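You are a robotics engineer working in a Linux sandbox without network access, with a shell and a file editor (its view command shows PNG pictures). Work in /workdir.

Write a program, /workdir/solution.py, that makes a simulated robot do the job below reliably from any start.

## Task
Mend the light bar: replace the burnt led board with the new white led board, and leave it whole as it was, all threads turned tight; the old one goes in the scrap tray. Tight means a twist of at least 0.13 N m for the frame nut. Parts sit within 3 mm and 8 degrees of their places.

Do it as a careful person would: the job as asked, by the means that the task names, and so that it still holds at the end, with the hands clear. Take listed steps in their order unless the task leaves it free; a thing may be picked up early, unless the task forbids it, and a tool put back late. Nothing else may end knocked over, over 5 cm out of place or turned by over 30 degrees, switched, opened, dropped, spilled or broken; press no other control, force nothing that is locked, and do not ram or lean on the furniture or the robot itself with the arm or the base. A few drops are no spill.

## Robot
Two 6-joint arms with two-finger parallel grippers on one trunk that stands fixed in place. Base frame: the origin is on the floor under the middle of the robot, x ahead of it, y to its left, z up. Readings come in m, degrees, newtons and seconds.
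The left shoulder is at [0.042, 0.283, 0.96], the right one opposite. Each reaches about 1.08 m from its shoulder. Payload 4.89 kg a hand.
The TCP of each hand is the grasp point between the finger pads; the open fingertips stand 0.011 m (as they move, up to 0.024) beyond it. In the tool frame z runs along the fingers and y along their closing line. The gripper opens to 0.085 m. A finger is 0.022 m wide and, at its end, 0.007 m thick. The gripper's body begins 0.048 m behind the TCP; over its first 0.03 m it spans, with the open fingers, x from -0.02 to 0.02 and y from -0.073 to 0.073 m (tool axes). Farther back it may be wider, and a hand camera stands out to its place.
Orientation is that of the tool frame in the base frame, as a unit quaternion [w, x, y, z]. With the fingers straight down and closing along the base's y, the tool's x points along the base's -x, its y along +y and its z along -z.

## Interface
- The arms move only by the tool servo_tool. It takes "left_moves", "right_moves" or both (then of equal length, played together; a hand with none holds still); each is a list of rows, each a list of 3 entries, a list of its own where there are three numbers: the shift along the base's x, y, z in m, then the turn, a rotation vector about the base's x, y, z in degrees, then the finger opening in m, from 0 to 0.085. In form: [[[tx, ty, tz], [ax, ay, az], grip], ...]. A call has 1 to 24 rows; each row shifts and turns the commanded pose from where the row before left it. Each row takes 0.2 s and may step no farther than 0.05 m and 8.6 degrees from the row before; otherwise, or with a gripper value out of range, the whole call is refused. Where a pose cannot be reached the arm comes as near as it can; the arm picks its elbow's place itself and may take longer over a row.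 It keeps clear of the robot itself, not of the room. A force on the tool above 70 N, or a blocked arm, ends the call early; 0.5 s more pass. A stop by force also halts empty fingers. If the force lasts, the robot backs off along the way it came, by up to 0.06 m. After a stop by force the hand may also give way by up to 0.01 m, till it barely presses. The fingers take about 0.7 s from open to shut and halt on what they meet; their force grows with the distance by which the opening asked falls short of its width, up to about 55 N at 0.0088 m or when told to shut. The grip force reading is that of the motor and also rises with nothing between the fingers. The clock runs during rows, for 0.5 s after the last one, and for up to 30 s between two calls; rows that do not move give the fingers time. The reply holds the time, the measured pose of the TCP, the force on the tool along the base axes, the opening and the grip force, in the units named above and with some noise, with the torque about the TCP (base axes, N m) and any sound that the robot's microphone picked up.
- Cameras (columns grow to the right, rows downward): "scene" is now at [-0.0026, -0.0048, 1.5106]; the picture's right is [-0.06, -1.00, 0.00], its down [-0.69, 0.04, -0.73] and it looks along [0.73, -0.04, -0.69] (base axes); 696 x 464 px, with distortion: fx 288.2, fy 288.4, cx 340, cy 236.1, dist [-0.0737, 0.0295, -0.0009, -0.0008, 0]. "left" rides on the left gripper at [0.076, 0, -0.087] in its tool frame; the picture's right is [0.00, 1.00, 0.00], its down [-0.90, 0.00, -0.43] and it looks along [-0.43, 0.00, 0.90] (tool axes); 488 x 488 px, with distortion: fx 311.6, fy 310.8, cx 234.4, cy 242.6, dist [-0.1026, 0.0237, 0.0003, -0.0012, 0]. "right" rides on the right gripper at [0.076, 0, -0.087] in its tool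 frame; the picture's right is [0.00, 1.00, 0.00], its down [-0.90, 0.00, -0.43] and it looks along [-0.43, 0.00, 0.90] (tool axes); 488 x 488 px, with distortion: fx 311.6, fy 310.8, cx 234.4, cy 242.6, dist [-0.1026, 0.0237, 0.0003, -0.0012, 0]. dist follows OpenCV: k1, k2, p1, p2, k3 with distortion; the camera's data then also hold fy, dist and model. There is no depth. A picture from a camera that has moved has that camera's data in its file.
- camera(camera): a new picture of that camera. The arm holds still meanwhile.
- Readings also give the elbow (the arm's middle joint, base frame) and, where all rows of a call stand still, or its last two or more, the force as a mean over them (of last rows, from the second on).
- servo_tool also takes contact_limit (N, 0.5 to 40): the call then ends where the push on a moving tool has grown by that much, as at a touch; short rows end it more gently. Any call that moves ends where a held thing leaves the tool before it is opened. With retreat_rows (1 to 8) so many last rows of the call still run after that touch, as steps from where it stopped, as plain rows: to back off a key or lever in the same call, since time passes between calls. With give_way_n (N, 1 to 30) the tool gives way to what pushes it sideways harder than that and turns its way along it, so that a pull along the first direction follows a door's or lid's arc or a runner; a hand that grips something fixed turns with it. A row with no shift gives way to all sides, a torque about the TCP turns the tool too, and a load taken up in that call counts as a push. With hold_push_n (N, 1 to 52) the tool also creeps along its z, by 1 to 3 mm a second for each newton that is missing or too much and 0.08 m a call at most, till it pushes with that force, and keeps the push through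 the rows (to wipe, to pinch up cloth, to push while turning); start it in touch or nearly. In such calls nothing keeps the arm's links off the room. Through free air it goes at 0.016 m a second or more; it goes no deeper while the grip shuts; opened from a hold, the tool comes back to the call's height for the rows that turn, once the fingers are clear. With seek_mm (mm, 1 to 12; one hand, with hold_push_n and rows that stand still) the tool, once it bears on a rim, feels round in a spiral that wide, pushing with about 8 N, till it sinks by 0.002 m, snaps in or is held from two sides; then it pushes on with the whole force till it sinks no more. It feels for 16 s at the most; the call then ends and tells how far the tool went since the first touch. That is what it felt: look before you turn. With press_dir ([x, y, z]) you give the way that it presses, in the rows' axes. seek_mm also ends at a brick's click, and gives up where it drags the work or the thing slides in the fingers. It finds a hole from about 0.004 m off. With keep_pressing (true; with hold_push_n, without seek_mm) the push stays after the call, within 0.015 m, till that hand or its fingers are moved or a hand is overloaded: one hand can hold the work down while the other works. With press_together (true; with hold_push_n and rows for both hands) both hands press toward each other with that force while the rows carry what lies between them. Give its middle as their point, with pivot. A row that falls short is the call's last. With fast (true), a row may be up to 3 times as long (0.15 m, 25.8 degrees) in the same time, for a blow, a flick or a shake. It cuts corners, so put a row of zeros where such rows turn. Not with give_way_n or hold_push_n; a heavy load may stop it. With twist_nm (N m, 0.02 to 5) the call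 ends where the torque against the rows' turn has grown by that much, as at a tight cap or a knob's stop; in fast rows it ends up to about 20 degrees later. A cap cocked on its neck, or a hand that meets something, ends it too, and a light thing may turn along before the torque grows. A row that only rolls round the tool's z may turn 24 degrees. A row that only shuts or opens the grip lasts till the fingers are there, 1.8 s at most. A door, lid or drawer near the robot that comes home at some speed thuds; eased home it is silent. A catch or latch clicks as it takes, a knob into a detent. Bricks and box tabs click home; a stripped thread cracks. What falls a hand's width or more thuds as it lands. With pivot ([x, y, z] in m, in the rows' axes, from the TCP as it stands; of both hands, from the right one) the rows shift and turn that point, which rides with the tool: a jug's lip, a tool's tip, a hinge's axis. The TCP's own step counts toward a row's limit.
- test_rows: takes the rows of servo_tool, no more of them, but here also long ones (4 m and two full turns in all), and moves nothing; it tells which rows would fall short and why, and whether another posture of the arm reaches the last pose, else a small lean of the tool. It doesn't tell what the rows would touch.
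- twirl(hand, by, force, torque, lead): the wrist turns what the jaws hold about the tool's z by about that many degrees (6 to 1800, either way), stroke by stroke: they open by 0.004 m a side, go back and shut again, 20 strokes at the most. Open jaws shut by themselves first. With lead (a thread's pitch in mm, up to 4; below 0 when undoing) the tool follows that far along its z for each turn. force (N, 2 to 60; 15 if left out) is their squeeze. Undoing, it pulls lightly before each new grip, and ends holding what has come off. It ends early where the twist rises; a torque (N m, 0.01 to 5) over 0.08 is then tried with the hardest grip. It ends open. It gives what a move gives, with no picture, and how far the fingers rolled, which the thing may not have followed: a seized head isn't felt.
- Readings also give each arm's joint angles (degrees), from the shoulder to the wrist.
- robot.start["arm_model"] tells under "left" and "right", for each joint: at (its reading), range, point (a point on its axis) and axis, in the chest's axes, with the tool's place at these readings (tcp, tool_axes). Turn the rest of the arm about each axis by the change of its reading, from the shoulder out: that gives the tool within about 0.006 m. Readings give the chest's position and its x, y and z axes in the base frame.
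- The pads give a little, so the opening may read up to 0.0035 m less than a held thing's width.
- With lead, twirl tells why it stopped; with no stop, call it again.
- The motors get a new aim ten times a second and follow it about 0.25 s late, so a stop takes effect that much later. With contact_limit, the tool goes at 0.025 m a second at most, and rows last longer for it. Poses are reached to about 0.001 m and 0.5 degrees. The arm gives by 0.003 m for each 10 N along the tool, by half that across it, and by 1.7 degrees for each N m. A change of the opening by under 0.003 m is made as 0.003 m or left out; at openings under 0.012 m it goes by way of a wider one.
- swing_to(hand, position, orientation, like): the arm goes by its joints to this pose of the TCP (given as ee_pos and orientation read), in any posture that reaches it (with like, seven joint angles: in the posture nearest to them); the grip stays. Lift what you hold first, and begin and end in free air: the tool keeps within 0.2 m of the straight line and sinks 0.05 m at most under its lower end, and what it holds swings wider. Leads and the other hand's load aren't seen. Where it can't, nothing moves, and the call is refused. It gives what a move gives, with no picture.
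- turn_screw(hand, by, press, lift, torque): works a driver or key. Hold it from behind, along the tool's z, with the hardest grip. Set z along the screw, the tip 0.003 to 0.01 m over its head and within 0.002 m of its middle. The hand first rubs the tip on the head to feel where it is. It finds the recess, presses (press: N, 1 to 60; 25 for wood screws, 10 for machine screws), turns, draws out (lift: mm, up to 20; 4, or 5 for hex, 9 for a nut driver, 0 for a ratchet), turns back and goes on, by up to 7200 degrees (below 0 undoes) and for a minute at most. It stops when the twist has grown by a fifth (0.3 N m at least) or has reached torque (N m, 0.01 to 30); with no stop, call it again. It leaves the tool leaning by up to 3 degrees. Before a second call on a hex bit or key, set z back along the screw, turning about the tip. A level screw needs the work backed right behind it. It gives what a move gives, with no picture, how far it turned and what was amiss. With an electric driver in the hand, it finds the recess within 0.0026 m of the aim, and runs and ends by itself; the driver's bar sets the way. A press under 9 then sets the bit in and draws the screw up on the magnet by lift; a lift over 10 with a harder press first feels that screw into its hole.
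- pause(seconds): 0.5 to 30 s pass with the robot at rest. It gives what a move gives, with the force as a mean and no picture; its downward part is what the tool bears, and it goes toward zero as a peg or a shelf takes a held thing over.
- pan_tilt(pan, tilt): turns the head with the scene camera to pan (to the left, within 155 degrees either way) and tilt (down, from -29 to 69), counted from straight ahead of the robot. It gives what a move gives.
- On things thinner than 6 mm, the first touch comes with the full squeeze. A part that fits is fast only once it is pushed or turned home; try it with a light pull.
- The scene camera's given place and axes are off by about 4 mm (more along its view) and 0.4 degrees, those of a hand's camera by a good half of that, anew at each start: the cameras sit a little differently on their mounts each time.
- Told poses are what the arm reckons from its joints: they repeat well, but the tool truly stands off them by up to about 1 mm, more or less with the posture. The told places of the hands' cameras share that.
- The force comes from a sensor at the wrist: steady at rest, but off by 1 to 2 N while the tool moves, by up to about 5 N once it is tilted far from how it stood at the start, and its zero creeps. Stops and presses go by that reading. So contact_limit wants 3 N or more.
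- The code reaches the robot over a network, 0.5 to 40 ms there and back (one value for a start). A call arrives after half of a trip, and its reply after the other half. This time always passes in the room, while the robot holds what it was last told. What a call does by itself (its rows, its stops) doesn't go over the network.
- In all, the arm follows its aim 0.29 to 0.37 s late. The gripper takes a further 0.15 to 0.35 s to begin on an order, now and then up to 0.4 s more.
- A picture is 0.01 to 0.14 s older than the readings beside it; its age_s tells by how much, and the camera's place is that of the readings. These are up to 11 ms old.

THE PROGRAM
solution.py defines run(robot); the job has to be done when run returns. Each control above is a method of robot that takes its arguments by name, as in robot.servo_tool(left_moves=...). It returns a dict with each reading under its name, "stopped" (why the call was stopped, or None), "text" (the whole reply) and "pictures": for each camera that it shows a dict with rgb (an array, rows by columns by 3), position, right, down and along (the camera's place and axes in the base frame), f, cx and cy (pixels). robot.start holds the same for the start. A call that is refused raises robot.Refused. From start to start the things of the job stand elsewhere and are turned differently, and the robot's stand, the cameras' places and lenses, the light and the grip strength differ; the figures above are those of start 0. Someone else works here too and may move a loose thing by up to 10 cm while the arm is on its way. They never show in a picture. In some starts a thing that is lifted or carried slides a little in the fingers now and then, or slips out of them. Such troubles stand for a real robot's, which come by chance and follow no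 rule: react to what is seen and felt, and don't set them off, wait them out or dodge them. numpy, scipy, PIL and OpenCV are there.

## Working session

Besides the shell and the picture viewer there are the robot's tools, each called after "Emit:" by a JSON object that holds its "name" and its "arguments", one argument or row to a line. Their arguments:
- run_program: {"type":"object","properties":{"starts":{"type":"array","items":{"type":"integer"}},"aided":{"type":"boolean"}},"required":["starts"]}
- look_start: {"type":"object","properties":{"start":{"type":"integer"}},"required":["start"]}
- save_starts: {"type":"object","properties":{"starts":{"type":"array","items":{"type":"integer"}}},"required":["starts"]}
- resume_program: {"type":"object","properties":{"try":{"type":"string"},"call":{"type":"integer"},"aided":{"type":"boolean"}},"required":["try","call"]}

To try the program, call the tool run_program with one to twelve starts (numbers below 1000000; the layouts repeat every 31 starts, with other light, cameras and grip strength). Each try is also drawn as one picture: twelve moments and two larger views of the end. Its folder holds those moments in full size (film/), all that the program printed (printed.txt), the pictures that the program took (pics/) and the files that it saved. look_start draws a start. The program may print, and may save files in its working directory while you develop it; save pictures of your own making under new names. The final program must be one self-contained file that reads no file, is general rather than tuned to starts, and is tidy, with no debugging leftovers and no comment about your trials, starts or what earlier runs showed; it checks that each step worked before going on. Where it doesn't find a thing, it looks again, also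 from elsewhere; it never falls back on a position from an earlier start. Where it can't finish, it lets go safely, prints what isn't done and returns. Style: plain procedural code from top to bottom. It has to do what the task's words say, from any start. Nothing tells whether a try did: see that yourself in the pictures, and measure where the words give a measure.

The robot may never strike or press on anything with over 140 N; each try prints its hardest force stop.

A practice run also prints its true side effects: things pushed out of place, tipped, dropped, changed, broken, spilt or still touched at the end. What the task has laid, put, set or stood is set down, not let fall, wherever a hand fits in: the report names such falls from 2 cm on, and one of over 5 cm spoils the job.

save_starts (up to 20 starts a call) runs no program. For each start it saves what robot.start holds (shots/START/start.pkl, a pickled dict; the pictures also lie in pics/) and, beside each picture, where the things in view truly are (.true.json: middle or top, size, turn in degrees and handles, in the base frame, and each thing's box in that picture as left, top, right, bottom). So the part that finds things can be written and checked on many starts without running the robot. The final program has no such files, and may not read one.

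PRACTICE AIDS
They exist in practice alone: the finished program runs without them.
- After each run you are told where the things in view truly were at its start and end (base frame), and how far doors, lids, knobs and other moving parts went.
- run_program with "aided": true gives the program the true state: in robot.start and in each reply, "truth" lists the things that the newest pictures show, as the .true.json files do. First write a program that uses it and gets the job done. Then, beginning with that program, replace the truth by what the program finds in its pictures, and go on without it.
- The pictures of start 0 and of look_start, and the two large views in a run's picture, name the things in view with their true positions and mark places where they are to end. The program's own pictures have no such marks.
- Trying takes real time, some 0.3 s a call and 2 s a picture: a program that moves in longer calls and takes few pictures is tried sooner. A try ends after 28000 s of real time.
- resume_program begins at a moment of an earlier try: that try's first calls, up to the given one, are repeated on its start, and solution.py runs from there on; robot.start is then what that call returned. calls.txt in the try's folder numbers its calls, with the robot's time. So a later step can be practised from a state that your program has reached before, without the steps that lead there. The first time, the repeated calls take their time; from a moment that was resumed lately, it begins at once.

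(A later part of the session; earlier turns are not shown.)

```bash
cd /workdir && cat src/c_view.py
```

```text
# ---------------------------------------------------------------- pictures

def pixels(view, points):
    q = carry(view['from_base'], points)
    return q[..., :2] / np.maximum(q[..., 2:], 0.005) * view['f'] + view['middle']


def outline(view, points):
    """The pixels of the points, and which of them lie on their hull, in turn."""
    uv = pixels(view, points)
    return uv, cv2.convexHull(uv.astype(np.float32), returnPoints=False)[:, 0]


def paint(view, shape, pose):
    """A picture that holds, for each pixel, the number of the piece seen there, or -1."""
    pieces = np.full(view['rgb'].shape[:2], -1, np.int16)
    for number, (_, points) in enumerate(shape):
        uv, hull = outline(view, carry(pose, points))
        cv2.fillConvexPoly(pieces, np.round(uv[hull] * 16).astype(np.int32), number, shift=4)
    return pieces


def materials(shape, pieces):
    return np.array([material for material, _ in shape] + [-1])[pieces]


def hiding(view, shape, pose):
    """A copy of the view in which what lies behind the shape counts as hidden."""
    return dict(view, hidden=view['hidden'] | (paint(view, shape, pose) >= 0))


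def shown_share(view, shape, pose):
    """How much of the shape lies in the clear part of the view."""
    points = carry(pose, np.vstack([points for _, points in shape]))
    low, high = points.min(axis=0), points.max(axis=0)
    lattice = np.random.default_rng(0).uniform(low, high, (200, 3))
    return 1 - ndimage.map_coordinates(view['hidden'], pixels(view, lattice).T[::-1], order=0, cval=1).mean()


def undistort(picture, pose):
    """A view: the picture without its distortion, with the camera's pose."""
    rows, columns = picture['rgb'].shape[:2]
    size = (columns + 60, rows + 60)
    f, middle = picture['f'], np.array([picture['cx'] + 30, picture['cy'] + 30])
    lens = np.array([[f, 0, picture['cx']], [0, picture.get('fy', f), picture['cy']], [0, 0, 1]])
    plain = np.array([[f, 0, middle[0]], [0, f, middle[1]], [0, 0, 1]])
    u, v = cv2.initUndistortRectifyMap(lens, np.array(picture.get('dist', [0] * 5), float), None, plain,
                                       size, cv2.CV_32FC1)
    rgb = cv2.remap(np.float32(picture['rgb']), u, v, cv2.INTER_CUBIC, borderMode=cv2.BORDER_REPLICATE)
    hidden = (u < 2) | (v < 2) | (u > columns - 3) | (v > rows - 3)
    return dict(rgb=cv2.GaussianBlur(rgb, (0, 0), 0.7).clip(1, 255), hidden=hidden, f=f, middle=middle,
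                pose=pose, from_base=inverse(pose))


# Mean and spread of each material's log brightness, log red over green and log blue over green.
COLOURS = {MAT: ((5.0, -0.21, 0.22), (0.40, 0.065, 0.075)),
           DARK: ((3.75, -0.01, 0.07), (0.42, 0.11, 0.17)),
           WHITE: ((5.35, 0.0, 0.03), (0.36, 0.05, 0.06)),
           RED: ((4.2, 1.35, 0.12), (0.60, 0.42, 0.20)),
           YELLOW: ((5.0, 0.14, -0.95), (0.45, 0.10, 0.33)),
           ORANGE: ((4.7, 0.55, -0.65), (0.45, 0.12, 0.30)),
           TAN: ((4.8, 0.15, -0.27), (0.42, 0.07, 0.11))}
MAT_COLOUR = np.array([130.0, 160.0, 200.0])


def mat_gain(view):
    """The gains that give the mat, the bluest large thing in the view, its own colour."""
    bright = view['rgb'][(view['rgb'][..., 1] > 80) & ~view['hidden']]
    if len(bright) < 500:
        return np.ones(3)
    blueness = bright[:, 2] / bright[:, 0]
    top = np.percentile(blueness, 88)
    gain = MAT_COLOUR / np.median(bright[np.abs(blueness / top - 1) < 0.12], axis=0)
    return gain if 0.7 < gain[2] / gain[0] < 1.4 else np.ones(3)


def classify(view, gain):
    """Adds to the view how likely each pixel is to show each material."""
    rgb = view['rgb'] * np.float32(gain)
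    logs = np.log(rgb + 8)
    features = np.dstack([np.log(rgb.mean(axis=2) + 8), logs[..., 0] - logs[..., 1], logs[..., 2] - logs[..., 1]])
    likely = np.array([np.exp(-0.5 * (((features - np.float32(mean)) / np.float32(spread)) ** 2).sum(axis=2))
                       for mean, spread in COLOURS.values()])
    likely /= likely.sum(axis=0) + 0.002
    view['likely'] = np.concatenate([likely, 1 - likely[[WHITE]]])
    return view


def edge_points(view, shape, pose):
    """Points of the shape on its visible edges, their outward normals in the picture and their materials."""
    pieces = paint(view, shape, pose)
    labels = materials(shape, pieces)
    labels[view['hidden']] = UNSURE
    found = [np.zeros((0, 7))]
    for number, (material, points) in enumerate(shape):
        if material in (UNSURE, ORANGE):
            continue
        uv, hull = outline(view, carry(pose, points))
        loop = np.append(hull, hull[0])
        sides = np.diff(uv[loop], axis=0)
        lengths = np.linalg.norm(sides, axis=1) + 1e-9
        ends = np.cumsum(lengths)
        along = np.arange(1.5, min(ends[-1], 4000), 3.0)
        side = np.searchsorted(ends, along)
        back = ((ends[side] - along) / lengths[side])[:, None]
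        on_edge = points[loop[side]] * back + points[loop[side + 1]] * (1 - back)
        normals = sides[side, ::-1] * [1, -1] / lengths[side, None]
        found.append(np.column_stack([on_edge, normals, np.full((len(side), 2), (material, number))]))
    found = np.vstack(found)
    uv = pixels(view, carry(pose, found[:, :3]))
    inside, outside = ((uv + step * found[:, 3:5]).T[::-1] for step in (-1.2, 1.5))
    own = ndimage.map_coordinates(np.where(view['hidden'], -1, pieces), inside, order=0, cval=-1) == found[:, 6]
    beyond = ndimage.map_coordinates(labels, outside, order=0, cval=UNSURE)
    found = found[own & (beyond != found[:, 5]) & (beyond != UNSURE)]
    return found[:, :3], found[:, 3:5], found[:, 5].astype(int)


def find_edges(view, uv, normals, material, reach):
    """How far along each normal its material ends in the picture, and how clearly (0 to 1)."""
    steps = np.arange(-reach - 2.5, reach + 2.6, 0.5)
    line = np.float32(uv[:, None] + normals[:, None] * steps[:, None])
    rgb = cv2.remap(view['rgb'], line, None, cv2.INTER_LINEAR, borderMode=cv2.BORDER_REPLICATE)
    layer = np.broadcast_to(material[:, None], line.shape[:2])
    likely = ndimage.map_coordinates(view['likely'], [layer, line[..., 1], line[..., 0]], order=1, mode='nearest')
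    slope = np.linalg.norm(rgb[:, 6:-2] - rgb[:, 2:-6], axis=2)
    before, here, after = slope[:, :-2], slope[:, 1:-1], slope[:, 2:]
    clear = (likely[:, :-10] - likely[:, 10:]).clip(0, 1) * (here >= before) * (here > after) * (here > 10)
    best = np.argmax(clear * np.sqrt(here) * np.exp(-0.7 * (steps[5:-5] / reach) ** 2), axis=1)
    before, here, after, clear = (a[np.arange(len(uv)), best] for a in (before, here, after, clear))
    return steps[5:-5][best] + 0.25 * (after - before) / np.maximum(2 * here - before - after, 1e-3), clear


def nudged(pose, change):
    """The pose moved along its own axes (mm) and turned about them (degrees)."""
    return pose @ shift(*change[:3] / 1000) @ turn(*change[3:6])


def fit(view, shape, guess, spread, reaches=(12, 8, 5, 3, 2)):
    """Lays the shape's edges on those in the picture.

    spread says how far the guess may be off (mm and degrees, in its own axes). Returns the pose and
    the share of the shape's visible edges that lie on an edge of the right material.
    """
    change, share = np.zeros(7), 0.0
    stiffness = np.diag(1 / np.append(spread, 0.3) ** 2)
    for reach in reaches:
        points, normals, material = edge_points(view, shape, nudged(guess, change))
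        if len(points) < 12:
            return guess, 0.0

        def across(c):
            return (pixels(view, carry(nudged(guess, c), points)) * normals).sum(axis=1) + c[6]

        uv = pixels(view, carry(nudged(guess, change), points))
        offsets, clear = find_edges(view, uv, normals, material, reach)
        wanted = (uv * normals).sum(axis=1) + offsets
        slopes = np.column_stack([(across(change + step) - across(change)) / 0.01 for step in 0.01 * np.eye(7)])
        for scale in np.array([0.6, 0.4, 0.3, 0.25]) * reach:
            miss = wanted - across(change)
            weights = 0.25 * clear / (1 + (miss / scale) ** 2) ** 2 / max(scale, 0.6) ** 2
            change = change + np.linalg.solve(slopes.T @ (slopes * weights[:, None]) + stiffness,
                                              slopes.T @ (weights * miss) - stiffness @ change)
        share = np.mean((clear > 0.3) & (np.abs(wanted - across(change)) < 1.3))
    return nudged(guess, change), share


def agreement(view, shape, pose):
    """How well the inside of the shape shows its materials: the mean over them, from 0 to 1."""
    labels = materials(shape, paint(view, shape, pose))
    shares = []
    for material in set(material for material, _ in shape) - {UNSURE, HOLE, ORANGE}:
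        area = cv2.erode(np.uint8((labels == material) & ~view['hidden']), np.ones((3, 3))) > 0
        if area.sum() > 8:
            shares.append(view['likely'][material][area].mean())
    return np.mean(shares) if shares else 0.0


def candidates(view, shape, height, region, headings, count=5):
    """The level poses in the region (x0, x1, y0, y1) at which the view looks most like the shape."""
    cell, half = 0.002, 75
    x, y = np.meshgrid(np.arange(*region[:2], cell), np.arange(region[3], region[2], -cell))
    level = height + np.mean(np.vstack([points for _, points in shape])[:, 2])
    uv = np.float32(pixels(view, np.dstack([x, y, np.full_like(x, level)])))
    shown = cv2.remap(np.float32(~view['hidden']), uv, None, cv2.INTER_NEAREST)
    if not shown.any():
        return []
    likely = [cv2.remap(layer, uv, None, cv2.INTER_LINEAR) * shown for layer in view['likely']]

    # The templates are painted by a camera in the same place that looks straight down.
    eye, middle = view['pose'][:3, 3], np.array([x[shown > 0].mean(), y[shown > 0].mean()])
    plan = dict(rgb=np.zeros((2 * half + 1,) * 2), from_base=inverse(shift(*eye) @ turn(180)),
                f=(eye[2] - level) / cell, middle=half + (eye[:2] - middle) * [1, -1] / cell)

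    def mean_under(layer, area):
        kernel = np.float32(area) / area.sum()
        return (cv2.filter2D(likely[layer], -1, kernel, borderType=cv2.BORDER_CONSTANT)
                / np.maximum(cv2.filter2D(shown, -1, kernel, borderType=cv2.BORDER_CONSTANT), 0.7))

    scores = []
    for angle in headings:
        labels = materials(shape, paint(plan, shape, shift(*middle, height) @ turn(z=angle)))
        seen = [m for m in range(HOLE) if (labels == m).any()]
        around = ndimage.binary_dilation(labels >= 0, iterations=5) & ~ndimage.binary_dilation(labels >= 0)
        scores.append(np.mean([mean_under(m, labels == m) for m in seen], axis=0)
                      - 0.5 * mean_under(shape[0][0], around))
    best, angles = np.max(scores, axis=0), np.array(headings)[np.argmax(scores, axis=0)]
    found = []
    while len(found) < count and best.max() > 0.15:
        at = np.unravel_index(np.argmax(best), best.shape)
        found.append(shift(x[at], y[at], height) @ turn(z=angles[at]))
        best[np.hypot(x - x[at], y - y[at]) < 0.02] = 0
    return found
```

```bash
cd /workdir && cat src/d_arm.py
```

```text
# ---------------------------------------------------------------- arms

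HANDS = ('left', 'right')
DOWN = turn(y=180)
STATE = {}
ARMS = {}


def reading(hand, name):
    return np.array(STATE['reply'][f'{hand}_{name}'])


def tool(hand):
    pose = shift(*reading(hand, 'ee_pos'))
    pose[:3, :3] = Rotation.from_quat(np.roll(reading(hand, 'orientation'), -1)).as_matrix()
    return pose


def camera_pose(picture):
    pose = shift(*picture['position'])
    pose[:3, :3] = Rotation.from_matrix(np.column_stack([picture[a] for a in ('right', 'down', 'along')])).as_matrix()
    return pose


def begin(robot):
    STATE.update(robot=robot, reply=robot.start, places={}, view=None)
    for hand, side in zip(HANDS, (1, -1)):
        base = np.add(robot.start['chest position'], robot.start['arm_model'][hand]['point'][0])
        ARMS[hand] = dict(aim=tool(hand), opening=0.085, side=side, base=base, gain=None, mount=None,
                          held=None, parked=False, rest=shift(0.5, 0.45 * side, 1.05) @ DOWN)


def posture(hand, pose):
    """How far the elbow is bent (below 0: out of reach) and the wrist rolled with the tool at this pose, in degrees."""
    wrist = pose[:3, 3] - 0.242 * pose[:3, 2] - ARMS[hand]['base']
    swing = np.arctan2(wrist[1], wrist[0]) + ARMS[hand]['side'] * np.arcsin(0.1336 / np.hypot(*wrist[:2]))
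    outward, across = np.array([np.cos(swing), np.sin(swing), 0]), np.array([-np.sin(swing), np.cos(swing), 0])
    link = np.cross(across, pose[:3, 2])
    joint = wrist + 0.1 * link / np.linalg.norm(link)
    bend = ((joint @ outward) ** 2 + joint[2] ** 2 - 0.425 ** 2 - 0.392 ** 2) / (2 * 0.425 * 0.392)
    return (np.degrees(np.arccos(bend)) if bend < 1 else 100 * (1 - bend),
            np.degrees(np.arctan2(link @ pose[:3, 1], link @ pose[:3, 0])))


def elbow(hand, pose):
    """The elbow's bend at this pose; below 0 if the pose is out of reach or too near the wrist's stop."""
    bend, roll = posture(hand, pose)
    return bend if abs(roll) < 158 else -90.0


def easiest(options):
    """Of the options (hand, tool poses, result), best first, the first that its hand reaches with ease."""
    bends = [min(elbow(hand, pose) for pose in poses) for hand, poses, _ in options]
    hand, _, result = options[np.argmax(np.minimum(bends, 24))]
    if max(bends) < 4:
        raise RuntimeError('it is out of reach')
    return hand, result


def servo(hand, poses, openings=None, **options):
    """Takes the hand through the poses, a row each. Returns why it was stopped, or None."""
    arm = ARMS[hand]
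    openings = openings or [arm['opening']] * len(poses)
    for first in range(0, len(poses), 24):
        rows = []
        for pose, opening in zip(poses[first:first + 24], openings[first:first + 24]):
            step = np.round(pose[:3, 3] - arm['aim'][:3, 3], 4)
            spin = np.round(turn_between(arm['aim'], pose), 1)
            arm['aim'][:3] = np.column_stack([turn(*spin)[:3, :3] @ arm['aim'][:3, :3], arm['aim'][:3, 3] + step])
            arm['opening'] = float(opening)
            rows.append([step.tolist(), spin.tolist(), arm['opening']])
        STATE['reply'] = STATE['robot'].servo_tool(**{f'{hand}_moves': rows}, **options)
        stopped = STATE['reply']['stopped']
        dev_servo(hand, rows, options)  #D
        free, off = np.linalg.norm(reading(hand, 'wrist_force')) < 2.5, gap(tool(hand), arm['aim'])
        if free and (off > 0.005 or np.linalg.norm(turn_between(tool(hand), arm['aim'])) > 4):
            stopped = stopped or 'it fell short'
        if stopped:
            arm['aim'] = tool(hand)
            return stopped
        if free and off > 0.002:
            dev('NOTE rebased', off * 1000)  #D
            arm['aim'][:3, 3] = tool(hand)[:3, 3]
    return None


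def line(start, end, step=0.04):
    """Poses from start to end, the last step short so that the arm arrives exactly."""
    spin, length = turn_between(start, end), gap(start, end)
    count = int(max(1, np.ceil(length / step), np.ceil(np.linalg.norm(spin) / 8)))
    parts = np.arange(1, count + 1) / count
    if length / count > 0.005:
        parts = np.append(parts * (1 - 0.003 / length), 1)
    poses = [turn(*spin * part) @ start for part in parts]
    for pose, part in zip(poses, parts):
        pose[:3, 3] = start[:3, 3] + (end[:3, 3] - start[:3, 3]) * part
    return poses


def move(hand, *stations, step=0.04, **options):
    """Takes the hand from station to station. The wrist unwinds first where the short turn would pass its stop."""
    poses = [ARMS[hand]['aim']]
    for station in stations:
        roll = posture(hand, poses[-1])[1]
        if abs(posture(hand, station)[1] - roll) > 170:
            poses += line(poses[-1], poses[-1] @ turn(z=roll))
        poses += line(poses[-1], station, step)
    return servo(hand, poses[1:], **options)


def set_opening(hand, opening):
    servo(hand, [ARMS[hand]['aim'].copy()], [opening])
    return reading(hand, 'opening')


def raised(pose, height):
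    return shift(z=height) @ pose


def at_least(pose, z):
    return raised(pose, max(z - pose[2, 3], 0))


def rise(hand, height):
    return move(hand, raised(ARMS[hand]['aim'], height), step=0.01)


def travel(hand, target, opening=None):
    """Takes the hand up, over and down to the target, with the other hand out of the way."""
    arm = ARMS[hand]
    for other in HANDS:
        if other != hand and target is not arm['rest']:
            park(other)
    arm['parked'] = False
    arm['opening'] = opening or arm['opening']
    clear = STATE.get('mat', WORK_HEIGHT) + 0.085
    stations = [at_least(arm['aim'], clear), at_least(target, clear), target]
    for _ in range(3):
        stopped = move(hand, *stations)
        if not stopped:
            return
        stations[0] = raised(arm['aim'], 0.02)
    raise RuntimeError(f'the {hand} arm was stopped: {stopped}')


def park(hand):
    if not ARMS[hand]['parked']:
        travel(hand, ARMS[hand]['rest'])
        ARMS[hand]['parked'] = True


def look(hand):
    """A view from the hand's camera."""
    arm = ARMS[hand]
    STATE['reply'] = STATE['robot'].pause(seconds=0.5)
    shot = STATE['robot'].camera(camera=hand)
    dev_shot(hand, shot)  #D
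    picture = shot['pictures'][hand]
    view = undistort(picture, camera_pose(picture) if arm['mount'] is None else tool(hand) @ arm['mount'])
    view['frame'] = view['hidden']
    view = hiding(view, gripper(reading(hand, 'opening')), tool(hand))
    STATE['view'] = classify(view, mat_gain(view) if arm['gain'] is None else arm['gain'])
    return view


def look_over(x, y, height=0.22, spin=0):
    """A view down on this place from the hand that gets there most easily, turned inward by spin.

    A hand that holds a part takes the view itself and stays low.
    """
    for hand, arm in ARMS.items():
        if arm['held']:
            pose = shift(x - arm['aim'][0, 3], y - arm['aim'][1, 3]) @ arm['aim']
            if elbow(hand, pose) > 4:
                move(hand, pose, step=0.02)
            return hiding(look(hand), PARTS[arm['held']]['shape'], tool(hand) @ inverse(arm['grip']))
    hands = sorted(HANDS, key=lambda hand: -y * ARMS[hand]['side'])
    poses = [(hand, shift(x - 0.04, y, STATE.get('mat', WORK_HEIGHT)) @ turn(y=-lean) @ shift(z=height)
              @ turn(z=-spin * ARMS[hand]['side']) @ DOWN) for lean in (0, 8, 16, 24, 32) for hand in hands]
    hand, pose = easiest([(hand, [pose], pose) for hand, pose in poses])
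    travel(hand, pose, 0.085)
    return look(hand)


def calibrate(hand):
    """Finds where the camera truly sits on the hand, from the open fingers seen against the mat."""
    arm, results = ARMS[hand], []
    for along, out in ((0.24, 0.115), (0.17, 0.14), (0.3, 0.14), (0.0, 0.16)):
        place = carry(STATE['bar'], [along * arm['side'], out, 0.11])
        travel(hand, shift(*place) @ turn(y=8) @ DOWN, 0.085)
        view = look(hand)
        seen, share = fit(dict(view, hidden=view['frame']), pads(reading(hand, 'opening')), tool(hand),
                          (4, 4, 4, 0.01, 0.01, 0.01), (20, 14, 8, 5, 3, 2))
        dev('calibrate', hand, share, dev_diff(seen, tool(hand)), mat_gain(view))  #D
        results.append((share, inverse(seen) @ view['pose'], mat_gain(view)))
        if share > 0.75:
            break
    share, arm['mount'], arm['gain'] = max(results, key=lambda result: result[0])
    if share < 0.5:
        raise RuntimeError(f'the {hand} camera does not show its fingers clearly')
```

```bash
cd /workdir && sed -n 1,380p src/e_task.py
```

```text
# ---------------------------------------------------------------- finding things

WORK_HEIGHT = 0.76
AIMED_TWIST, LEAST_TWIST = 0.235, 0.17

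# width: between the pads; open, shut, clear, turn: the openings asked; hold: where the fingertips go on the part;
# across: the turn of the hand against the part; carry: its height over the mat on the way;
# under, whole: the bar without and with it.
NUT_PART = dict(shape=NUT, width=0.0203, open=0.032, shut=0.014, clear=0.029, turn=0.015, hold=(0, 0, 0.0125),
                across=0, carry=0.046)
BOARD_PART = dict(width=0.018, open=0.03, shut=0.0125, hold=(0, 0, 0.0045), across=-90, carry=0.049,
                  seat=BOARD_SEAT, under=EMPTY_BAR)
PARTS = {
    'left nut': dict(NUT_PART, seat=NUT_SEATS[0]),
    'right nut': dict(NUT_PART, seat=NUT_SEATS[1]),
    'frame': dict(shape=FRAME, width=0.056, open=0.072, shut=0.051, hold=(0.012, 0, 0.0025), across=180,
                  carry=0.055, seat=FRAME_SEAT, under=BAR_WITH_DIFFUSER, whole=BAR_WITH_FRAME),
    'diffuser': dict(shape=DIFFUSER, width=0.038, open=0.056, shut=0.033, hold=(0.012, 0, 0.006), across=180,
                     carry=0.049, seat=DIFFUSER_SEAT, under=BAR_WITH_NEW, whole=BAR_WITH_DIFFUSER),
    'burnt board': dict(BOARD_PART, shape=OLD_BOARD),
    'white board': dict(BOARD_PART, shape=NEW_BOARD, whole=BAR_WITH_NEW),
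    'wedged board': dict(BOARD_PART, shape=NEW_BOARD, width=0.04, open=0.054, shut=0.034, carry=0.062),
    'tray': dict(shape=TRAY),
}
NUTS = ('left nut', 'right nut')

APRON = [(MAT, box((-130, 130), (-50, 120), [0]))]
LEAFLET = [(UNSURE, np.vstack([box((-215, 215), [-62], [0]), box((-215, 215), [-215], [260])]))]
AROUND_POCKET = ring(UNSURE, (140, 70), (71, 23.5), [20])
WIDE = (16, 12, 8, 5, 3, 2)

# The middle of a nut and of its head, and how a nut may rest: upright, on its side or on its head.
MIDDLE, HEAD = shift(z=0.0125), shift(z=0.0165)
NUT_RESTS = [turn(z=angle) @ turn(y=slant) for slant, step in ((0, 360), (71, 20), (90, 20), (155, 45), (180, 360))
             for angle in range(0, 360, step)]


def level(pose, angle=None):
    return shift(*pose[:3, 3]) @ turn(z=heading(pose) if angle is None else angle)


def seat(name):
    return STATE['bar'] @ PARTS[name]['seat']


def bar_in(view, region):
    """The whole bar's pose in a hand's view, or None."""
    for guess in candidates(view, WHOLE_BAR[len(JIG):], WORK_HEIGHT, region, range(74, 107, 8)):
        pose, share = fit(view, WHOLE_BAR, guess, (8, 8, 15, 0.1, 0.1, 5), WIDE)
        dev('bar', share, pose)  #D
        if share > 0.55:
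            return level(pose)
    return None


def find_bar():
    """Spots the bar from the head, or failing that sweeps the table, and finds it from a hand."""
    picture = STATE['robot'].camera(camera='scene')['pictures']['scene']
    view = undistort(picture, camera_pose(picture))
    table = [(UNSURE, box((600, 1050), (-450, 600), [1000 * WORK_HEIGHT]))]
    classify(view, mat_gain(dict(view, hidden=paint(view, table, np.eye(4)) < 0)))
    spotted = candidates(view, APRON + WHOLE_BAR[len(JIG):], WORK_HEIGHT, (0.55, 1.1, -0.4, 0.5), (82, 90, 98))
    sweep = [(x, y) for x in (0.8, 0.65, 0.95) for y in (0.1, -0.15, 0.35)]
    for x, y in [pose[:2, 3] for pose in spotted] + sweep:
        pose = bar_in(look_over(x - 0.04, y), (x - 0.2, x + 0.12, y - 0.25, y + 0.25))
        if pose is not None:
            STATE.update(bar=pose, mat=pose[2, 3])
            return
    raise RuntimeError('the light bar was not found')


def measure_bar(view, shape, height_spread=0.7):
    """Follows the bar as it shifts in its holder. Tells whether it looks like the shape."""
    guess = raised(STATE['bar'], STATE['mat'] - STATE['bar'][2, 3])
    for spread, reaches in ((1.5, (6, 4, 3, 2)), (6, WIDE)):
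        pose, share = fit(view, shape, guess, (spread, spread, height_spread, 0.1, 0.1, spread / 2), reaches)
        dev('measure bar', share, agreement(view, shape, pose), dev_truth('bar', pose))  #D
        if share > 0.55 or (share > 0.35 and agreement(view, shape, pose) > 0.85):
            STATE['bar'] = level(pose)
            return True
    return False


def lowest(name, pose):
    return min(carry(pose, points)[:, 2].min() for _, points in PARTS[name]['shape'])


def resting_nuts(view, guess):
    """Poses in which a nut near the guess may rest on the mat or the frame, best match of the red patch first."""
    shown = ~view['hidden'] & (paint(view, [(RED, disc(0, 0, (-12, 12), 24))], level(guess @ MIDDLE)) >= 0)
    red = view['likely'][RED] * shown
    if red.sum() < 50:
        return []
    row, column = ndimage.center_of_mass(red)
    eye, ray = view['pose'][:3, 3], view['pose'][:3, :3] @ [*((column, row) - view['middle']), view['f']]
    scored = []
    for ground in (STATE['mat'], STATE['mat'] + 0.033):
        for rest in NUT_RESTS:
            pose = rest @ inverse(MIDDLE)
            pose = shift(*eye + ray * (ground - lowest(NUTS[0], pose) - eye[2]) / ray[2]) @ pose
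            area = (paint(view, NUT, pose) >= 0) & shown
            scored.append((red[area].sum() / (area.sum() + red[~area].sum()), pose))
    return [pose for _, pose in sorted(scored, key=lambda each: -each[0])]


def fit_nut(view, guess):
    """The pose of a nut that rests in any way near the guess, and the share of its edges seen."""
    def fitted(pose):
        slant = 10 if 20 < tilt(pose) < 170 else 0.1
        return fit(view, NUT, pose, (3, 3, 2, slant, slant, 0.1), WIDE)

    fits = [fitted(level(guess) if tilt(guess) < 20 else guess)]
    if fits[0][1] < 0.88:
        rests = resting_nuts(view, guess)
        fits += [fitted(pose) for pose in rests[:6] + [pose for pose in rests if tilt(pose) < 1]]
    dev('   nut fits', np.array([share for _, share in fits]))  #D
    pose, share = max(fits, key=lambda found: found[1] + 0.04 * (tilt(found[0]) < 20) + 0.02 * (found is fits[0]))
    return pose @ turn(z=heading(inverse(pose) @ guess)), share


def sight(view, name, guess, spread=None):
    """The part's pose in the view, near the guess, or None. It is level unless a tilt fits clearly better."""
    shape = PARTS[name]['shape']
    if 'board' in name and gap(guess, seat(name)) < 0.012:
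        view = hiding(view, AROUND_POCKET, STATE['bar'])
    if spread:
        pose, share = fit(view, shape, guess, spread, WIDE)
    elif name in NUTS:
        pose, share = fit_nut(view, guess)
    else:
        pose, share = fit(view, shape, guess, (6, 6, 6, 8, 5, 5), WIDE)
        flat, flat_share = fit(view, shape, level(pose), (3, 3, 3, 0.1, 0.1, 2), WIDE[2:])
        if flat_share > share - 0.06:
            pose, share = level(flat), flat_share
    match, shown = agreement(view, shape, pose), shown_share(view, shape, pose)
    dev('sight', name, share, match, shown, dev_truth(name, pose))  #D
    enough = 0.65 if name in NUTS and not spread else 0.5
    return pose if share > enough and match > 0.5 and shown > 0.3 else None


def led_guesses(view):
    """Poses of the white board, at any slant, that put its four outer LEDs on those in the view."""
    patches, count = ndimage.label((view['likely'][YELLOW] > 0.4) & ~view['hidden'])
    numbers, grown = np.arange(1, count + 1), ndimage.grey_dilation(patches, size=7)
    around = np.where(ndimage.binary_dilation(patches), 0, grown)
    on_white = ndimage.sum_labels(view['likely'][WHITE] - 0.3, around, numbers) > 0
    leds = np.array(ndimage.center_of_mass(patches > 0, patches, numbers[on_white])).reshape(-1, 2)[:, ::-1]
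    if len(leds) < 14:
        return []
    spread = np.linalg.svd(leds - leds.mean(axis=0), full_matrices=False)[0]
    signs = np.array([(1, 1), (1, -1), (-1, -1), (-1, 1)])
    corners = (leds[np.argmax(spread @ signs.T, axis=0)] - view['middle']) / view['f']
    model = np.column_stack([signs * (0.048, 0.012), np.zeros(4)])
    _, spins, places, _ = cv2.solvePnPGeneric(model, corners, np.eye(3), None, flags=cv2.SOLVEPNP_IPPE)
    poses = [shift(*place.ravel()) @ turn(*np.degrees(spin.ravel())) for spin, place in zip(spins, places)]
    return [view['pose'] @ pose @ turn(180 * (pose[:3, 2] @ pose[:3, 3] > 0)) @ shift(z=-0.0026)
            for pose in poses if np.isfinite(pose).all()]


def spot(view, name):
    """The part's pose anywhere in the view, on the mat or else on the bar, or None."""
    x, y = STATE['bar'][:2, 3]
    view = hiding(view, LEAFLET, STATE['bar'])
    for other in NUTS:
        if other != name:
            view = hiding(view, [(UNSURE, disc(0, 0, (0, 23), 13))], STATE['places'][other])
    shape, headings = PARTS[name]['shape'], [0] if name in NUTS else range(0, 180, 8)
    guesses = (candidates(view, shape, STATE['mat'], (x - 0.24, x + 0.2, y - 0.55, y + 0.55), headings)
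               + candidates(view, shape, STATE['mat'] + 0.03, (x - 0.06, x + 0.06, y - 0.14, y + 0.14), headings))
    for guess in (led_guesses(view) if shape is NEW_BOARD else []) + guesses:
        pose = sight(view, name, guess)
        if pose is not None:
            return pose
    return None


def search(name):
    """Looks for the part in the last view, along the mat and at last from behind, nearest its last place first."""
    dev('search', name)  #D
    last = STATE['places'].get(name, STATE['bar'] @ shift(-0.25))
    pose = spot(STATE['view'], name)
    for out, alongs, height, spin in ((0.05, (-0.25, 0, 0.25), 0.22, 0), (-0.01, (-0.38, -0.12, 0.12, 0.38), 0.22, 0),
                                      (-0.05, (-0.17, 0, 0.17), 0.17, 135)):
        for place in sorted((STATE['bar'] @ shift(along, out) for along in alongs), key=lambda at: gap(at, last)):
            if pose is None:
                pose = spot(look_over(*place[:2, 3], height, spin), name)
    if pose is None:
        raise RuntimeError(f'the {name} was not found')
    STATE['places'][name] = pose
    return pose


def locate(name, guess):
    """Notes where the part is: near the guess in the last view, or wherever a search finds it."""
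    seen = sight(STATE['view'], name, guess)
    STATE['places'][name] = search(name) if seen is None else seen
    return STATE['places'][name]


def free_place(name, near):
    """A bare place on the mat where the part can be laid down."""
    if name in NUTS:
        length, width = 56, 44
        offers = [(along, out) for along in np.arange(-0.129, 0.3, 0.043) for out in (0.078, 0.112)]
    else:
        length, width = 210, 84
        offers = [(0.24, 0)] + [(along, 0.095) for along in (0.24, 0.12, 0, -0.12, -0.24)] + [(-0.24, 0)]
    room = [(MAT, box((-length / 2, length / 2), (-width / 2, width / 2), (0, 4)))]
    places = sorted((STATE['bar'] @ shift(along, out) for along, out in offers), key=lambda place: gap(place, near))
    view, covered = STATE['view'], []
    for place in places:
        if shown_share(view, room, place) < 0.85:
            view = look_over(*place[:2, 3])
        inside = (paint(view, room, place) >= 0) & ~view['hidden']
        other = ndimage.binary_opening(view['likely'][MAT] < 0.2, iterations=2)
        covered.append(length * width * ((other & inside).sum() + 1) / (inside.sum() + 1))
        dev('free', name, place, covered[-1])  #D
        if covered[-1] < 80:
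            break
    if min(covered) > 0.08 * length * width:
        raise RuntimeError(f'there is no room to lay the {name} down')
    return places[np.argmin(covered)]


# ---------------------------------------------------------------- handling parts

def pinch(width, lean):
    """The tool's pose that has its fingertips just round the origin, leaning about its closing line."""
    return turn(y=-lean) @ DOWN @ shift(z=0.004 - tip_length(width))


def grasp(name, lean):
    """The tool's pose in the part's frame."""
    part = PARTS[name]
    return (shift(*part['hold']) @ shift(z=0.004 + 0.008 * abs(np.sin(np.radians(lean))))
            @ turn(z=part['across']) @ pinch(part['width'], lean))


def facing(hand, pose, more=0):
    """The upright pose at this place whose x points away from the hand's shoulder, turned by some more."""
    away = pose[:3, 3] - ARMS[hand]['base']
    return level(pose, np.degrees(np.arctan2(away[1], away[0])) + more)


def choose_grasp(name, pose, goal):
    """The hand and grasp that serve at the part's pose and at its goal, and that pose, turned to suit."""
    options = []
    for hand in HANDS:
        if name in NUTS:
            ends = [facing(hand, place, more) for place in (pose, goal) for more in (-45, 45)]
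            choices = [(lean, facing(hand, pose), ends) for lean in (0, 4, 7, 10, 13, 16)]
        else:
            choices = [(lean, pose @ turn(z=flip), [pose @ turn(z=flip), goal])
                       for lean in range(-25, 26, 5) for flip in (0, 180)]
        for lean, turned, places in choices:
            grip = grasp(name, lean)
            poses = [raised(place @ grip, height) for place in places for height in (0, 0.045)]
            slant = max(180 - tilt(each) for each in poses)
            cost = slant + np.linalg.norm(turn_between(poses[0], poses[-1])) / 20 + 3 * ARMS[hand]['parked']
            options.append((cost, (hand, poses, (grip, turned))))
    hand, (grip, turned) = easiest([option for _, option in sorted(options, key=lambda option: option[0])])
    dev('grasp', name, hand, 180 - tilt(grip), elbow(hand, turned @ grip), elbow(hand, goal @ grip))  #D
    return hand, grip, turned


def holding(hand):
    name = ARMS[hand]['held']
    return name is not None and -0.002 < reading(hand, 'opening') - PARTS[name]['width'] < 0.006


def in_hand(hand):
    """The pose of the part that the hand holds."""
    return tool(hand) @ inverse(ARMS[hand]['grip'])


def over(name, pose):
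    """The pose at carrying height above this one."""
    return raised(pose, STATE['mat'] + PARTS[name]['carry'] - lowest(name, pose))


def felt(hand, name):
    """The upright part of the force or torque on the resting hand, as a mean of some readings."""
    values = []
    for _ in range(3):
        STATE['reply'] = STATE['robot'].pause(seconds=0.5)
        values.append(reading(hand, name)[2])
    return np.mean(values)


def backed(pose, distance):
    """The tool's pose drawn upward, square to its closing line."""
    up = (0, 0, 1) - pose[2, 1] * pose[:3, 1]
    return shift(*distance * up / np.linalg.norm(up)) @ pose


def approach(hand, name, pose, grip):
    """Looks at the part from close above and brings the open fingers round it. Tells whether they are there."""
    travel(hand, backed(pose @ grip, 0.045), PARTS[name]['open'])
    look(hand)
    seen = locate(name, pose)
    if gap(seen, pose) > 0.008 or np.linalg.norm(turn_between(seen, pose)) > 8 or gap(tool(hand), seen @ grip) > 0.06:
        return False
    ARMS[hand]['grip'] = grip
    move(hand, backed(seen @ grip, 0.03))
    if not move(hand, seen @ grip, step=0.004, contact_limit=5):
        return True
    nearly = gap(tool(hand), seen @ grip) < 0.003
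    move(hand, backed(ARMS[hand]['aim'], 0.0015 if nearly else 0.03), step=0.01)
    ARMS[hand]['grip'] = inverse(seen) @ ARMS[hand]['aim']
    return nearly


def reach_for(name, goal, survey=None):
    """Brings an open hand round the part, and returns the hand.

    With survey, the same hand first measures the bar, which has that shape, from above the goal.
    """
    places, surveyed = STATE['places'], None
    if name not in places:
        search(name)
    for _ in range(8):
        if name in NUTS:
            stand_up(name)
        hand, grip, pose = choose_grasp(name, places[name], goal)
        if survey and surveyed != hand:
            travel(hand, raised(goal @ grip, 0.035), PARTS[name]['open'])
            if not measure_bar(look(hand), survey):
                raise RuntimeError(f'the bar is not ready for the {name}')
            surveyed = hand
        if approach(hand, name, pose, grip):
            return hand
    raise RuntimeError(f'the fingers could not be brought round the {name}')


def check_grip(hand):
    """Sees how the part sits in the fingers. Returns how far its corners have slid, or None if it isn't seen."""
    arm = ARMS[hand]
    name, believed = arm['held'], in_hand(hand)
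    closing = np.abs(arm['grip'][:3, 1])
    spread = np.concatenate([3.5 - 3.2 * closing, 0.3 + 5 * closing])
    seen = sight(look(hand), name, believed, tuple(spread))
    if seen is None or not holding(hand):
        return None
    dev('   slid', dev_diff(seen, believed))  #D
    arm['grip'] = inverse(seen) @ tool(hand)
    STATE['view'] = hiding(STATE['view'], PARTS[name]['shape'], seen)
    corners = PARTS[name]['shape'][0][1]
    return np.linalg.norm(carry(seen, corners) - carry(believed, corners), axis=1).max()


def lift(hand, name):
    """Shuts the fingers on the part and raises it to carrying height. Tells whether it is held there."""
    arm = ARMS[hand]
    arm['held'] = name
    set_opening(hand, PARTS[name]['shut'])
    for _ in range(3):
        if not holding(hand):
            break
        height = over(name, in_hand(hand))[2, 3] - in_hand(hand)[2, 3]
        if move(hand, raised(arm['aim'], max(height, 0.003)), step=0.004, contact_limit=8):
            break
        slid = check_grip(hand)
        if slid is None:
            break
        if slid < 0.003:
            return True
    if holding(hand):
        lower(hand, STATE['places'][name])
    release(hand)
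    return False


def release(hand):
    """Opens the fingers, draws the hand up and sees where the part is."""
    arm = ARMS[hand]
    name, pose = arm['held'], in_hand(hand)
    if not holding(hand):
        dev('LOST', name)  #D
        pose = raised(pose, STATE['mat'] - lowest(name, pose))
    STATE['places'][name] = pose
```

```bash
cd /workdir && sed -n 380,730p src/e_task.py; cat src/z_dev.py
```

```text
    STATE['places'][name] = pose
    set_opening(hand, PARTS[name]['open'])
    arm['held'] = None
    rise(hand, 0.045)
    look(hand)
    return locate(name, pose)


def bring(hand, place):
    """Carries the held part until it hangs over the place. Tells whether it is seen to be there."""
    arm = ARMS[hand]
    pose = over(arm['held'], place)
    for _ in range(4):
        start = arm['aim'].copy()
        stopped = move(hand, pose @ arm['grip'], step=0.02, contact_limit=6)
        if not holding(hand):
            return False
        if stopped:
            dev('NOTE carry stopped')  #D
            pose = raised(pose, 0.008)
            move(hand, raised(line(arm['aim'], start, 0.008)[0], 0.008))
        slid = check_grip(hand)
        if slid is None:
            return False
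        if slid < 0.003 and not stopped:
            return True
    return False


def lower(hand, pose, slow=0.012):
    """Lowers the held part, the last stretch slowly, until it bears. Returns how far it then is above the pose."""
    target = pose @ ARMS[hand]['grip']
    move(hand, raised(target, ARMS[hand]['aim'][2, 3] - target[2, 3]))
    stopped = move(hand, raised(target, min(slow, ARMS[hand]['aim'][2, 3] - target[2, 3])), step=0.005, contact_limit=3.5)
    for _ in range(1 if stopped else 2):
        if holding(hand):
            move(hand, raised(target, -0.003), step=0.002, contact_limit=3.5)
        height = tool(hand)[2, 3] - target[2, 3]
        if height < 0.003:
            break
    dev('lowered', height * 1000, dev_diff(tool(hand), target))  #D
    return height


def lay_down(hand, place):
    """Sets the held part down at the place, or at another if that is taken. Tells whether it lies there."""
    name = ARMS[hand]['held']
    for last_try in (False, False, True):
        bring(hand, place)
        if not holding(hand) or lower(hand, place) < 0.008 or not holding(hand) or last_try:
            break
        move(hand, over(name, place) @ ARMS[hand]['grip'], step=0.01)
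        place = shift(*free_place(name, place)[:2, 3] - place[:2, 3]) @ place
    seen = release(hand)
    return gap(seen, place) < 0.01 and abs(tilt(seen) - tilt(place)) < 25


def beside_bar(nut):
    """Where the fingers have room round a nut that lies close by the bar, closing along its side; else None."""
    x, y, z = (inverse(STATE['bar']) @ nut @ MIDDLE)[:3, 3]
    if z > 0.025 or abs(x) > 0.14 or abs(y) > 0.062:
        return None
    if abs(x) - 0.107 > abs(y) - 0.035:
        return STATE['bar'] @ shift(np.sign(x) * max(abs(x), 0.12), y, z) @ turn(z=90 + 90 * np.sign(x))
    return STATE['bar'] @ shift(x, np.sign(y) * max(abs(y), 0.041 if abs(x) < 0.055 else 0.048), z) @ turn(z=-90)


def stand_up(name):
    """Sees to it that the nut stands free on its foot: takes a dropped one to a clear place and tips it up there."""
    width, ground = NUT_PART['width'], None
    for attempt in range(12):
        nut = STATE['places'][name]
        if tilt(nut) < 30 and beside_bar(nut) is None:
            return
        dev('NOTE stand up', name, tilt(nut), beside_bar(nut) is not None)  #D
        if ground is None:
            ground = free_place('frame', STATE['bar'] @ shift(0.24, 0.1))
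        lying = 30 < tilt(nut) < 150
        foot_side = np.degrees(np.arctan2(-nut[1, 2], -nut[0, 2])) if lying else 60
        if gap(nut, ground) < 0.04 and abs(foot_side - 60) < 25:
            hand, lean = 'left', tilt(nut) - 60 if lying else 30
            start = shift(*(nut @ HEAD)[:2, 3], STATE['mat'] + 0.011) @ turn(z=foot_side) @ pinch(width, lean)
            end = level(ground, 130) @ pinch(width, -60)
        else:
            middle = beside_bar(nut)
            if middle is None:
                middle = level(nut @ MIDDLE, (foot_side + 90 * (attempt // 2 % 2) + 90) % 180 - 90)
            pairs = [(middle @ pinch(width, lean), level(ground, heading(middle) + spin) @ pinch(width, lean))
                     for spin in (60 - foot_side, 0) for lean in (0, 10, -10, 20, -20)]
            hand, (start, end) = easiest([(each, pair, pair) for pair in pairs for each in HANDS])
        grip = inverse(nut) @ start
        goal = end @ inverse(grip)
        if approach(hand, name, nut, grip) and lift(hand, name):
            lay_down(hand, raised(goal, STATE['mat'] - lowest(name, goal)))
    raise RuntimeError(f'the {name} could not be stood up')


# ---------------------------------------------------------------- the steps of the job

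def make_ready(name):
    """Finds the new board. If it stands aslant, takes its raised end by the edges and lays it flat."""
    places, wedged = STATE['places'], 'wedged board'
    places[wedged] = search(name)
    for _ in range(6):
        board = places[name] = places[wedged] @ turn(z=180 * (places[wedged][2, 0] < 0))
        if tilt(board) < 35:
            return
        place, options = free_place(name, board), []
        for lean in (50, 55, 60, 65, 70):
            for hand in HANDS:
                grip = shift(0.053, 0, 0.005) @ pinch(PARTS[wedged]['width'], -lean)
                above, goal = raised(backed(board @ grip, 0.045), 0.06), level(place, 105 * ARMS[hand]['side'])
                options.append((hand, [above, board @ grip, goal @ grip], (grip, above, goal)))
        hand, (grip, above, goal) = easiest(options)
        dev('NOTE lay flat', hand, board, posture(hand, board @ grip), posture(hand, goal @ grip))  #D
        park(hand)
        travel(hand, above, PARTS[wedged]['open'])
        if approach(hand, wedged, board, grip) and lift(hand, wedged):
            lay_down(hand, raised(goal, 0.005))
    raise RuntimeError(f'the {name} could not be laid flat')


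def lay_aside(name):
    """Takes the part off the bar, or from wherever it has got to, and lays it on the mat."""
    STATE['places'].setdefault(name, seat(name))
    for _ in range(6):
        place = free_place(name, seat(name) if name in NUTS else STATE['bar'] @ shift(0.3, 0.1))
        hand = reach_for(name, place)
        if lift(hand, name) and lay_down(hand, facing(hand, place) if name in NUTS else place):
            return
    raise RuntimeError(f'the {name} could not be laid aside')


def tray_floor():
    tray = STATE['places']['tray']
    return shift(*tray[:2, 3], STATE['mat'] + 0.004) @ turn(z=heading(tray) % 180)


def scrap(name):
    """Takes the part out of the bar and lays it in the tray."""
    places = STATE['places']
    places.setdefault(name, seat(name))
    search('tray')
    for _ in range(6):
        hand = reach_for(name, tray_floor())
        if not lift(hand, name):
            continue
        for _ in range(4):
            expected = places['tray']
            if bring(hand, tray_floor()) and gap(locate('tray', expected), expected) < 0.008:
                if lower(hand, tray_floor()) < 0.006:
                    break
            if not holding(hand):
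                break
        else:
            lay_down(hand, free_place(name, tray_floor()))
            continue
        part = release(hand)
        locate('tray', places['tray'])
        if gap(part, tray_floor()) < 0.02 and tilt(part) < 8:
            return
    raise RuntimeError(f'the {name} could not be put in the tray')


def seated(name):
    """Whether the part lies on its seat in the bar."""
    off = inverse(seat(name)) @ STATE['places'][name]
    ends = carry(off, [(-0.07, 0, 0), (0.07, 0, 0)])
    dev('   seated?', name, ends[:, 1:].ravel() * 1000, off[0, 3] * 1000, tilt(off))  #D
    return np.abs(ends[:, 1:]).max() < 0.0035 and abs(off[0, 3]) < 0.003


def put_on(name):
    """Takes the part up and seats it on the pins or studs of the bar."""
    part = PARTS[name]
    for _ in range(6):
        hand = reach_for(name, seat(name), part['under'])
        if not lift(hand, name):
            continue
        home = False
        for x, y in ((0, 0), (0, 0), (0, 1), (0, -1), (1, 0), (-1, 0)):
            goal = seat(name) @ shift(x / 1000, y / 1000)
            home = bring(hand, goal) and lower(hand, goal, 0.02) < 0.004
            if home or not holding(hand):
                break
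            move(hand, over(name, goal) @ ARMS[hand]['grip'], step=0.005)
        if holding(hand) and not home:
            lay_down(hand, free_place(name, STATE['places'][name]))
            continue
        release(hand)
        if measure_bar(STATE['view'], part['whole']) and seated(name):
            return
        if gap(STATE['places'][name], seat(name)) < 0.06:
            lay_aside(name)
    raise RuntimeError(f'the {name} could not be seated')


def swing(hand, nut, start, end):
    """Poses that take the hand round the nut's axis, from one angle to another."""
    angles = np.linspace(start, end, int(abs(end - start) / 8.3) + 2)[1:]
    return [facing(hand, nut, angle) @ ARMS[hand]['grip'] for angle in angles]


def regrip(hand, nut, angle, opening):
    """Opens, swings round the nut's axis to the angle and shuts the fingers to that opening."""
    arm = ARMS[hand]
    now = heading(inverse(facing(hand, nut)) @ arm['aim'] @ inverse(arm['grip']))
    poses = [arm['aim'].copy()] + swing(hand, nut, now, angle)
    servo(hand, poses + poses[-1:], [NUT_PART['clear']] * len(poses) + [opening])


def comes_off(hand):
    """Tries the nut with a light pull."""
    start, idle = ARMS[hand]['aim'].copy(), felt(hand, 'wrist_force')
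    for height in (0.0035, 0.0065):
        move(hand, raised(start, height))
        pull = idle - felt(hand, 'wrist_force')
        dev('pull', pull)  #D
        if pull > 1.8:
            move(hand, start)
            return False
    return True


def unscrew(name):
    """Runs the nut off its stud and stands it on the mat."""
    place = free_place(name, seat(name))
    hand = reach_for(name, place)
    start = STATE['places'][name]
    for count in range(1, 50):
        nut = raised(start, min(0.0002 * count, 0.004))
        regrip(hand, nut, -45, 0.0 if count < 3 else NUT_PART['turn'])
        servo(hand, swing(hand, nut, -45, 45))
        if count >= 25 and count % 5 == 0 and comes_off(hand):
            break
    else:
        raise RuntimeError(f'the {name} does not come off')
    STATE['places'][name] = nut
    if not (lift(hand, name) and lay_down(hand, facing(hand, place))):
        lay_aside(name)


def start_nut(name):
    """Sets the nut on its stud and gives it a first quarter turn. Returns the hand, which still holds it."""
    for _ in range(6):
        hand = reach_for(name, seat(name))
        if not lift(hand, name):
            continue
        if bring(hand, facing(hand, seat(name))) and measure_bar(STATE['view'], BAR_WITH_FRAME):
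            nut = raised(seat(name), 0.004)
            if lower(hand, facing(hand, nut, 45), 0.005) < 0.006 and holding(hand):
                servo(hand, swing(hand, shift(*nut[:2, 3], in_hand(hand)[2, 3] - 0.0005), 45, -45))
                return hand
        if holding(hand):
            lay_down(hand, facing(hand, free_place(name, seat(name))))
        else:
            release(hand)
    raise RuntimeError(f'the {name} could not be set on its stud')


def tighten(hand, nut):
    """Gives the nut up to a quarter turn in small steps, with the hardest grip. Returns the greatest twist."""
    regrip(hand, nut, 45, NUT_PART['clear'])
    idle = felt(hand, 'wrist_torque')
    set_opening(hand, 0.0)
    twists, greatest = [0], 0
    for angle in range(41, -46, -4):
        servo(hand, [facing(hand, nut, angle) @ ARMS[hand]['grip']])
        twists.append(reading(hand, 'wrist_torque')[2] - idle)
        greatest = max(greatest, np.mean(twists[-2:]))
        if greatest > AIMED_TWIST:
            break
    dev('twists', idle, np.array(twists))  #D
    return greatest


def screw_on(name):
    """Starts the nut on its stud, runs it down and tightens it. One that binds early is taken off again."""
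    for _ in range(4):
        hand = start_nut(name)
        start, twist = shift(*seat(name)[:2, 3], in_hand(hand)[2, 3]), 0
        for count in range(1, 31):
            nut = raised(start, -min(0.0002 * count, 0.004))
            regrip(hand, nut, 45, NUT_PART['turn'])
            if holding(hand) and (count > 24 or servo(hand, swing(hand, nut, 45, -45), twist_nm=0.1)):
                twist = max(twist, tighten(hand, nut))
            if twist > AIMED_TWIST or not holding(hand):
                break
        dev('strokes', count, twist)  #D
        off = gap(release(hand), seat(name))
        dev('   nut off seat', off * 1000)  #D
        if twist > LEAST_TWIST and off < (0.005 if count >= 16 else 0.0025):
            return
        if off < 0.01:
            unscrew(name)
    raise RuntimeError(f'the {name} could not be tightened')


def prepare():
    """Finds the bar and fits the hands' cameras."""
    for hand in HANDS:
        park(hand)
    find_bar()
    for hand in reversed(HANDS):
        calibrate(hand)
    if not measure_bar(look_over(*STATE['bar'][:2, 3], 0.12), WHOLE_BAR, 5):
        raise RuntimeError('the light bar could not be measured')
    STATE['mat'] = STATE['bar'][2, 3]
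    STATE['places'].update({name: seat(name) for name in NUTS})


def let_go():
    """Sets down whatever is still held and takes both hands clear."""
    for hand, arm in ARMS.items():
        if holding(hand):
            move(hand, raised(arm['aim'], STATE['mat'] - 0.003 - lowest(arm['held'], in_hand(hand))),
                 step=0.003, contact_limit=3.5)
        set_opening(hand, min(reading(hand, 'opening') + 0.012, 0.085))
        arm['held'] = None
    for hand in sorted(HANDS, key=lambda hand: tool(hand)[2, 3]):
        park(hand)


STEPS = [(make_ready, 'white board'), (unscrew, 'left nut'), (unscrew, 'right nut'), (lay_aside, 'frame'),
         (lay_aside, 'diffuser'), (scrap, 'burnt board'), (put_on, 'white board'), (put_on, 'diffuser'),
         (put_on, 'frame'), (screw_on, 'left nut'), (screw_on, 'right nut')]


def run(robot):
    begin(robot)
    steps = list(STEPS)
    try:
        prepare()
        while steps:
            step, name = steps[0]
            dev('=====', step.__name__, name)  #D
            step(name)
            steps.pop(0)
        print('The light bar is mended.')
    except (RuntimeError, robot.Refused) as problem:
        print(f'Stopped because {problem}.')
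        print('Not done:', ', '.join(f"{step.__name__.replace('_', ' ')} {name}" for step, name in steps))
    try:
        let_go()
    except (RuntimeError, robot.Refused) as problem:
        print(f'The hands are not clear, because {problem}.')




import pickle
DEV = dict(log=[], truth={}, n=0)
def _f(a):
    if isinstance(a, np.ndarray) and a.shape == (4, 4): return f"[{a[0,3]:.4f} {a[1,3]:.4f} {a[2,3]:.4f} h{heading(a):.1f} t{tilt(a):.1f}]"
    if isinstance(a, np.ndarray): return '[' + ' '.join(f'{x:.2f}' for x in a.ravel()) + ']'
    if isinstance(a, (float, np.floating)): return f'{a:.2f}'
    return str(a)
def dev(*a):
    DEV['log'].append(f"#{DEV['n']} {STATE['reply'].get('time_s')} " + ' '.join(_f(x) for x in a))
def dev_diff(T, T0):
    D = inverse(T0) @ T
    return np.r_[D[:3, 3] * 1000, Rotation.from_matrix(D[:3, :3]).as_rotvec(degrees=True)]
def dev_servo(hand, rows, options):
    r = STATE['reply']; e = (tool(hand)[:3, 3] - ARMS[hand]['aim'][:3, 3]) * 1000
    snd = [l for l in r['text'].split('\n') if 'sound' in l.lower() or 'heard' in l.lower() or 'microph' in l.lower()]
    dev('      .', hand[0], len(rows), options or '', tool(hand)[:3, 3] * 1000, 'e', e if not r['stopped'] else '', 'op', r[hand + '_opening'] * 1000, 'F', reading(hand, 'wrist_force'), 'Tz', r[hand + '_wrist_torque'][2], 'el', r[hand + '_joint angles'][3], ('STOP ' + r['stopped'][:110]) if r['stopped'] else '', snd or '')
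def dev_shot(hand, shot):
    DEV['truth'] = shot.get('truth') or []
    DEV.setdefault('shots', {})[DEV['n']] = dict(hand=hand, tool=tool(hand), opening=float(reading(hand, 'opening')), mount=ARMS[hand]['mount'], gain=ARMS[hand]['gain'], truth=DEV['truth'], bar=STATE.get('bar'), held=ARMS[hand]['held'], grip=ARMS[hand].get('grip'), places=dict(STATE['places']))
def dev_truth(name, pose):
    key = {'bar': 'housing', 'left nut': 'nut', 'right nut': 'nut', 'tray': 'scrap tray', 'burnt board': 'burnt', 'white board': 'white led', 'frame': 'clamp frame'}.get(name, name)
    best = None
    for t in DEV['truth'] or []:
        if key in t['name'] and 'centre' in t:
            h = {'nut': .021, 'housing': .038, 'scrap tray': .026, 'clamp frame': .01, 'diffuser': .022}.get(key, .013)
            e = (carry(pose, [0, 0, h / 2]) - t['centre']) * 1000
            if best is None or np.linalg.norm(e) < best[0]: best = (np.linalg.norm(e), f"err {_f(e)} dyaw {(heading(pose)-t['yaw']+90)%180-90:.1f} tilt {t['tilt']}")
    return _f(pose) + ' ' + (best[1] if best else '')
class Counter:
    def __init__(s, r): s.r = r; s.start = r.start; s.Refused = r.Refused
    def __getattr__(s, k):
        f = getattr(s.r, k)
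        def g(**kw):
            DEV['n'] += 1
            return f(**kw)
        return g
_run = run
def run(robot):
    import traceback
    try: _run(Counter(robot))
    except Exception: print(traceback.format_exc()[-600:])
    open('log.txt', 'w').write('\n'.join(DEV['log']) + '\n')
    pickle.dump(DEV.get('shots'), open('shots.pkl', 'wb'))
```

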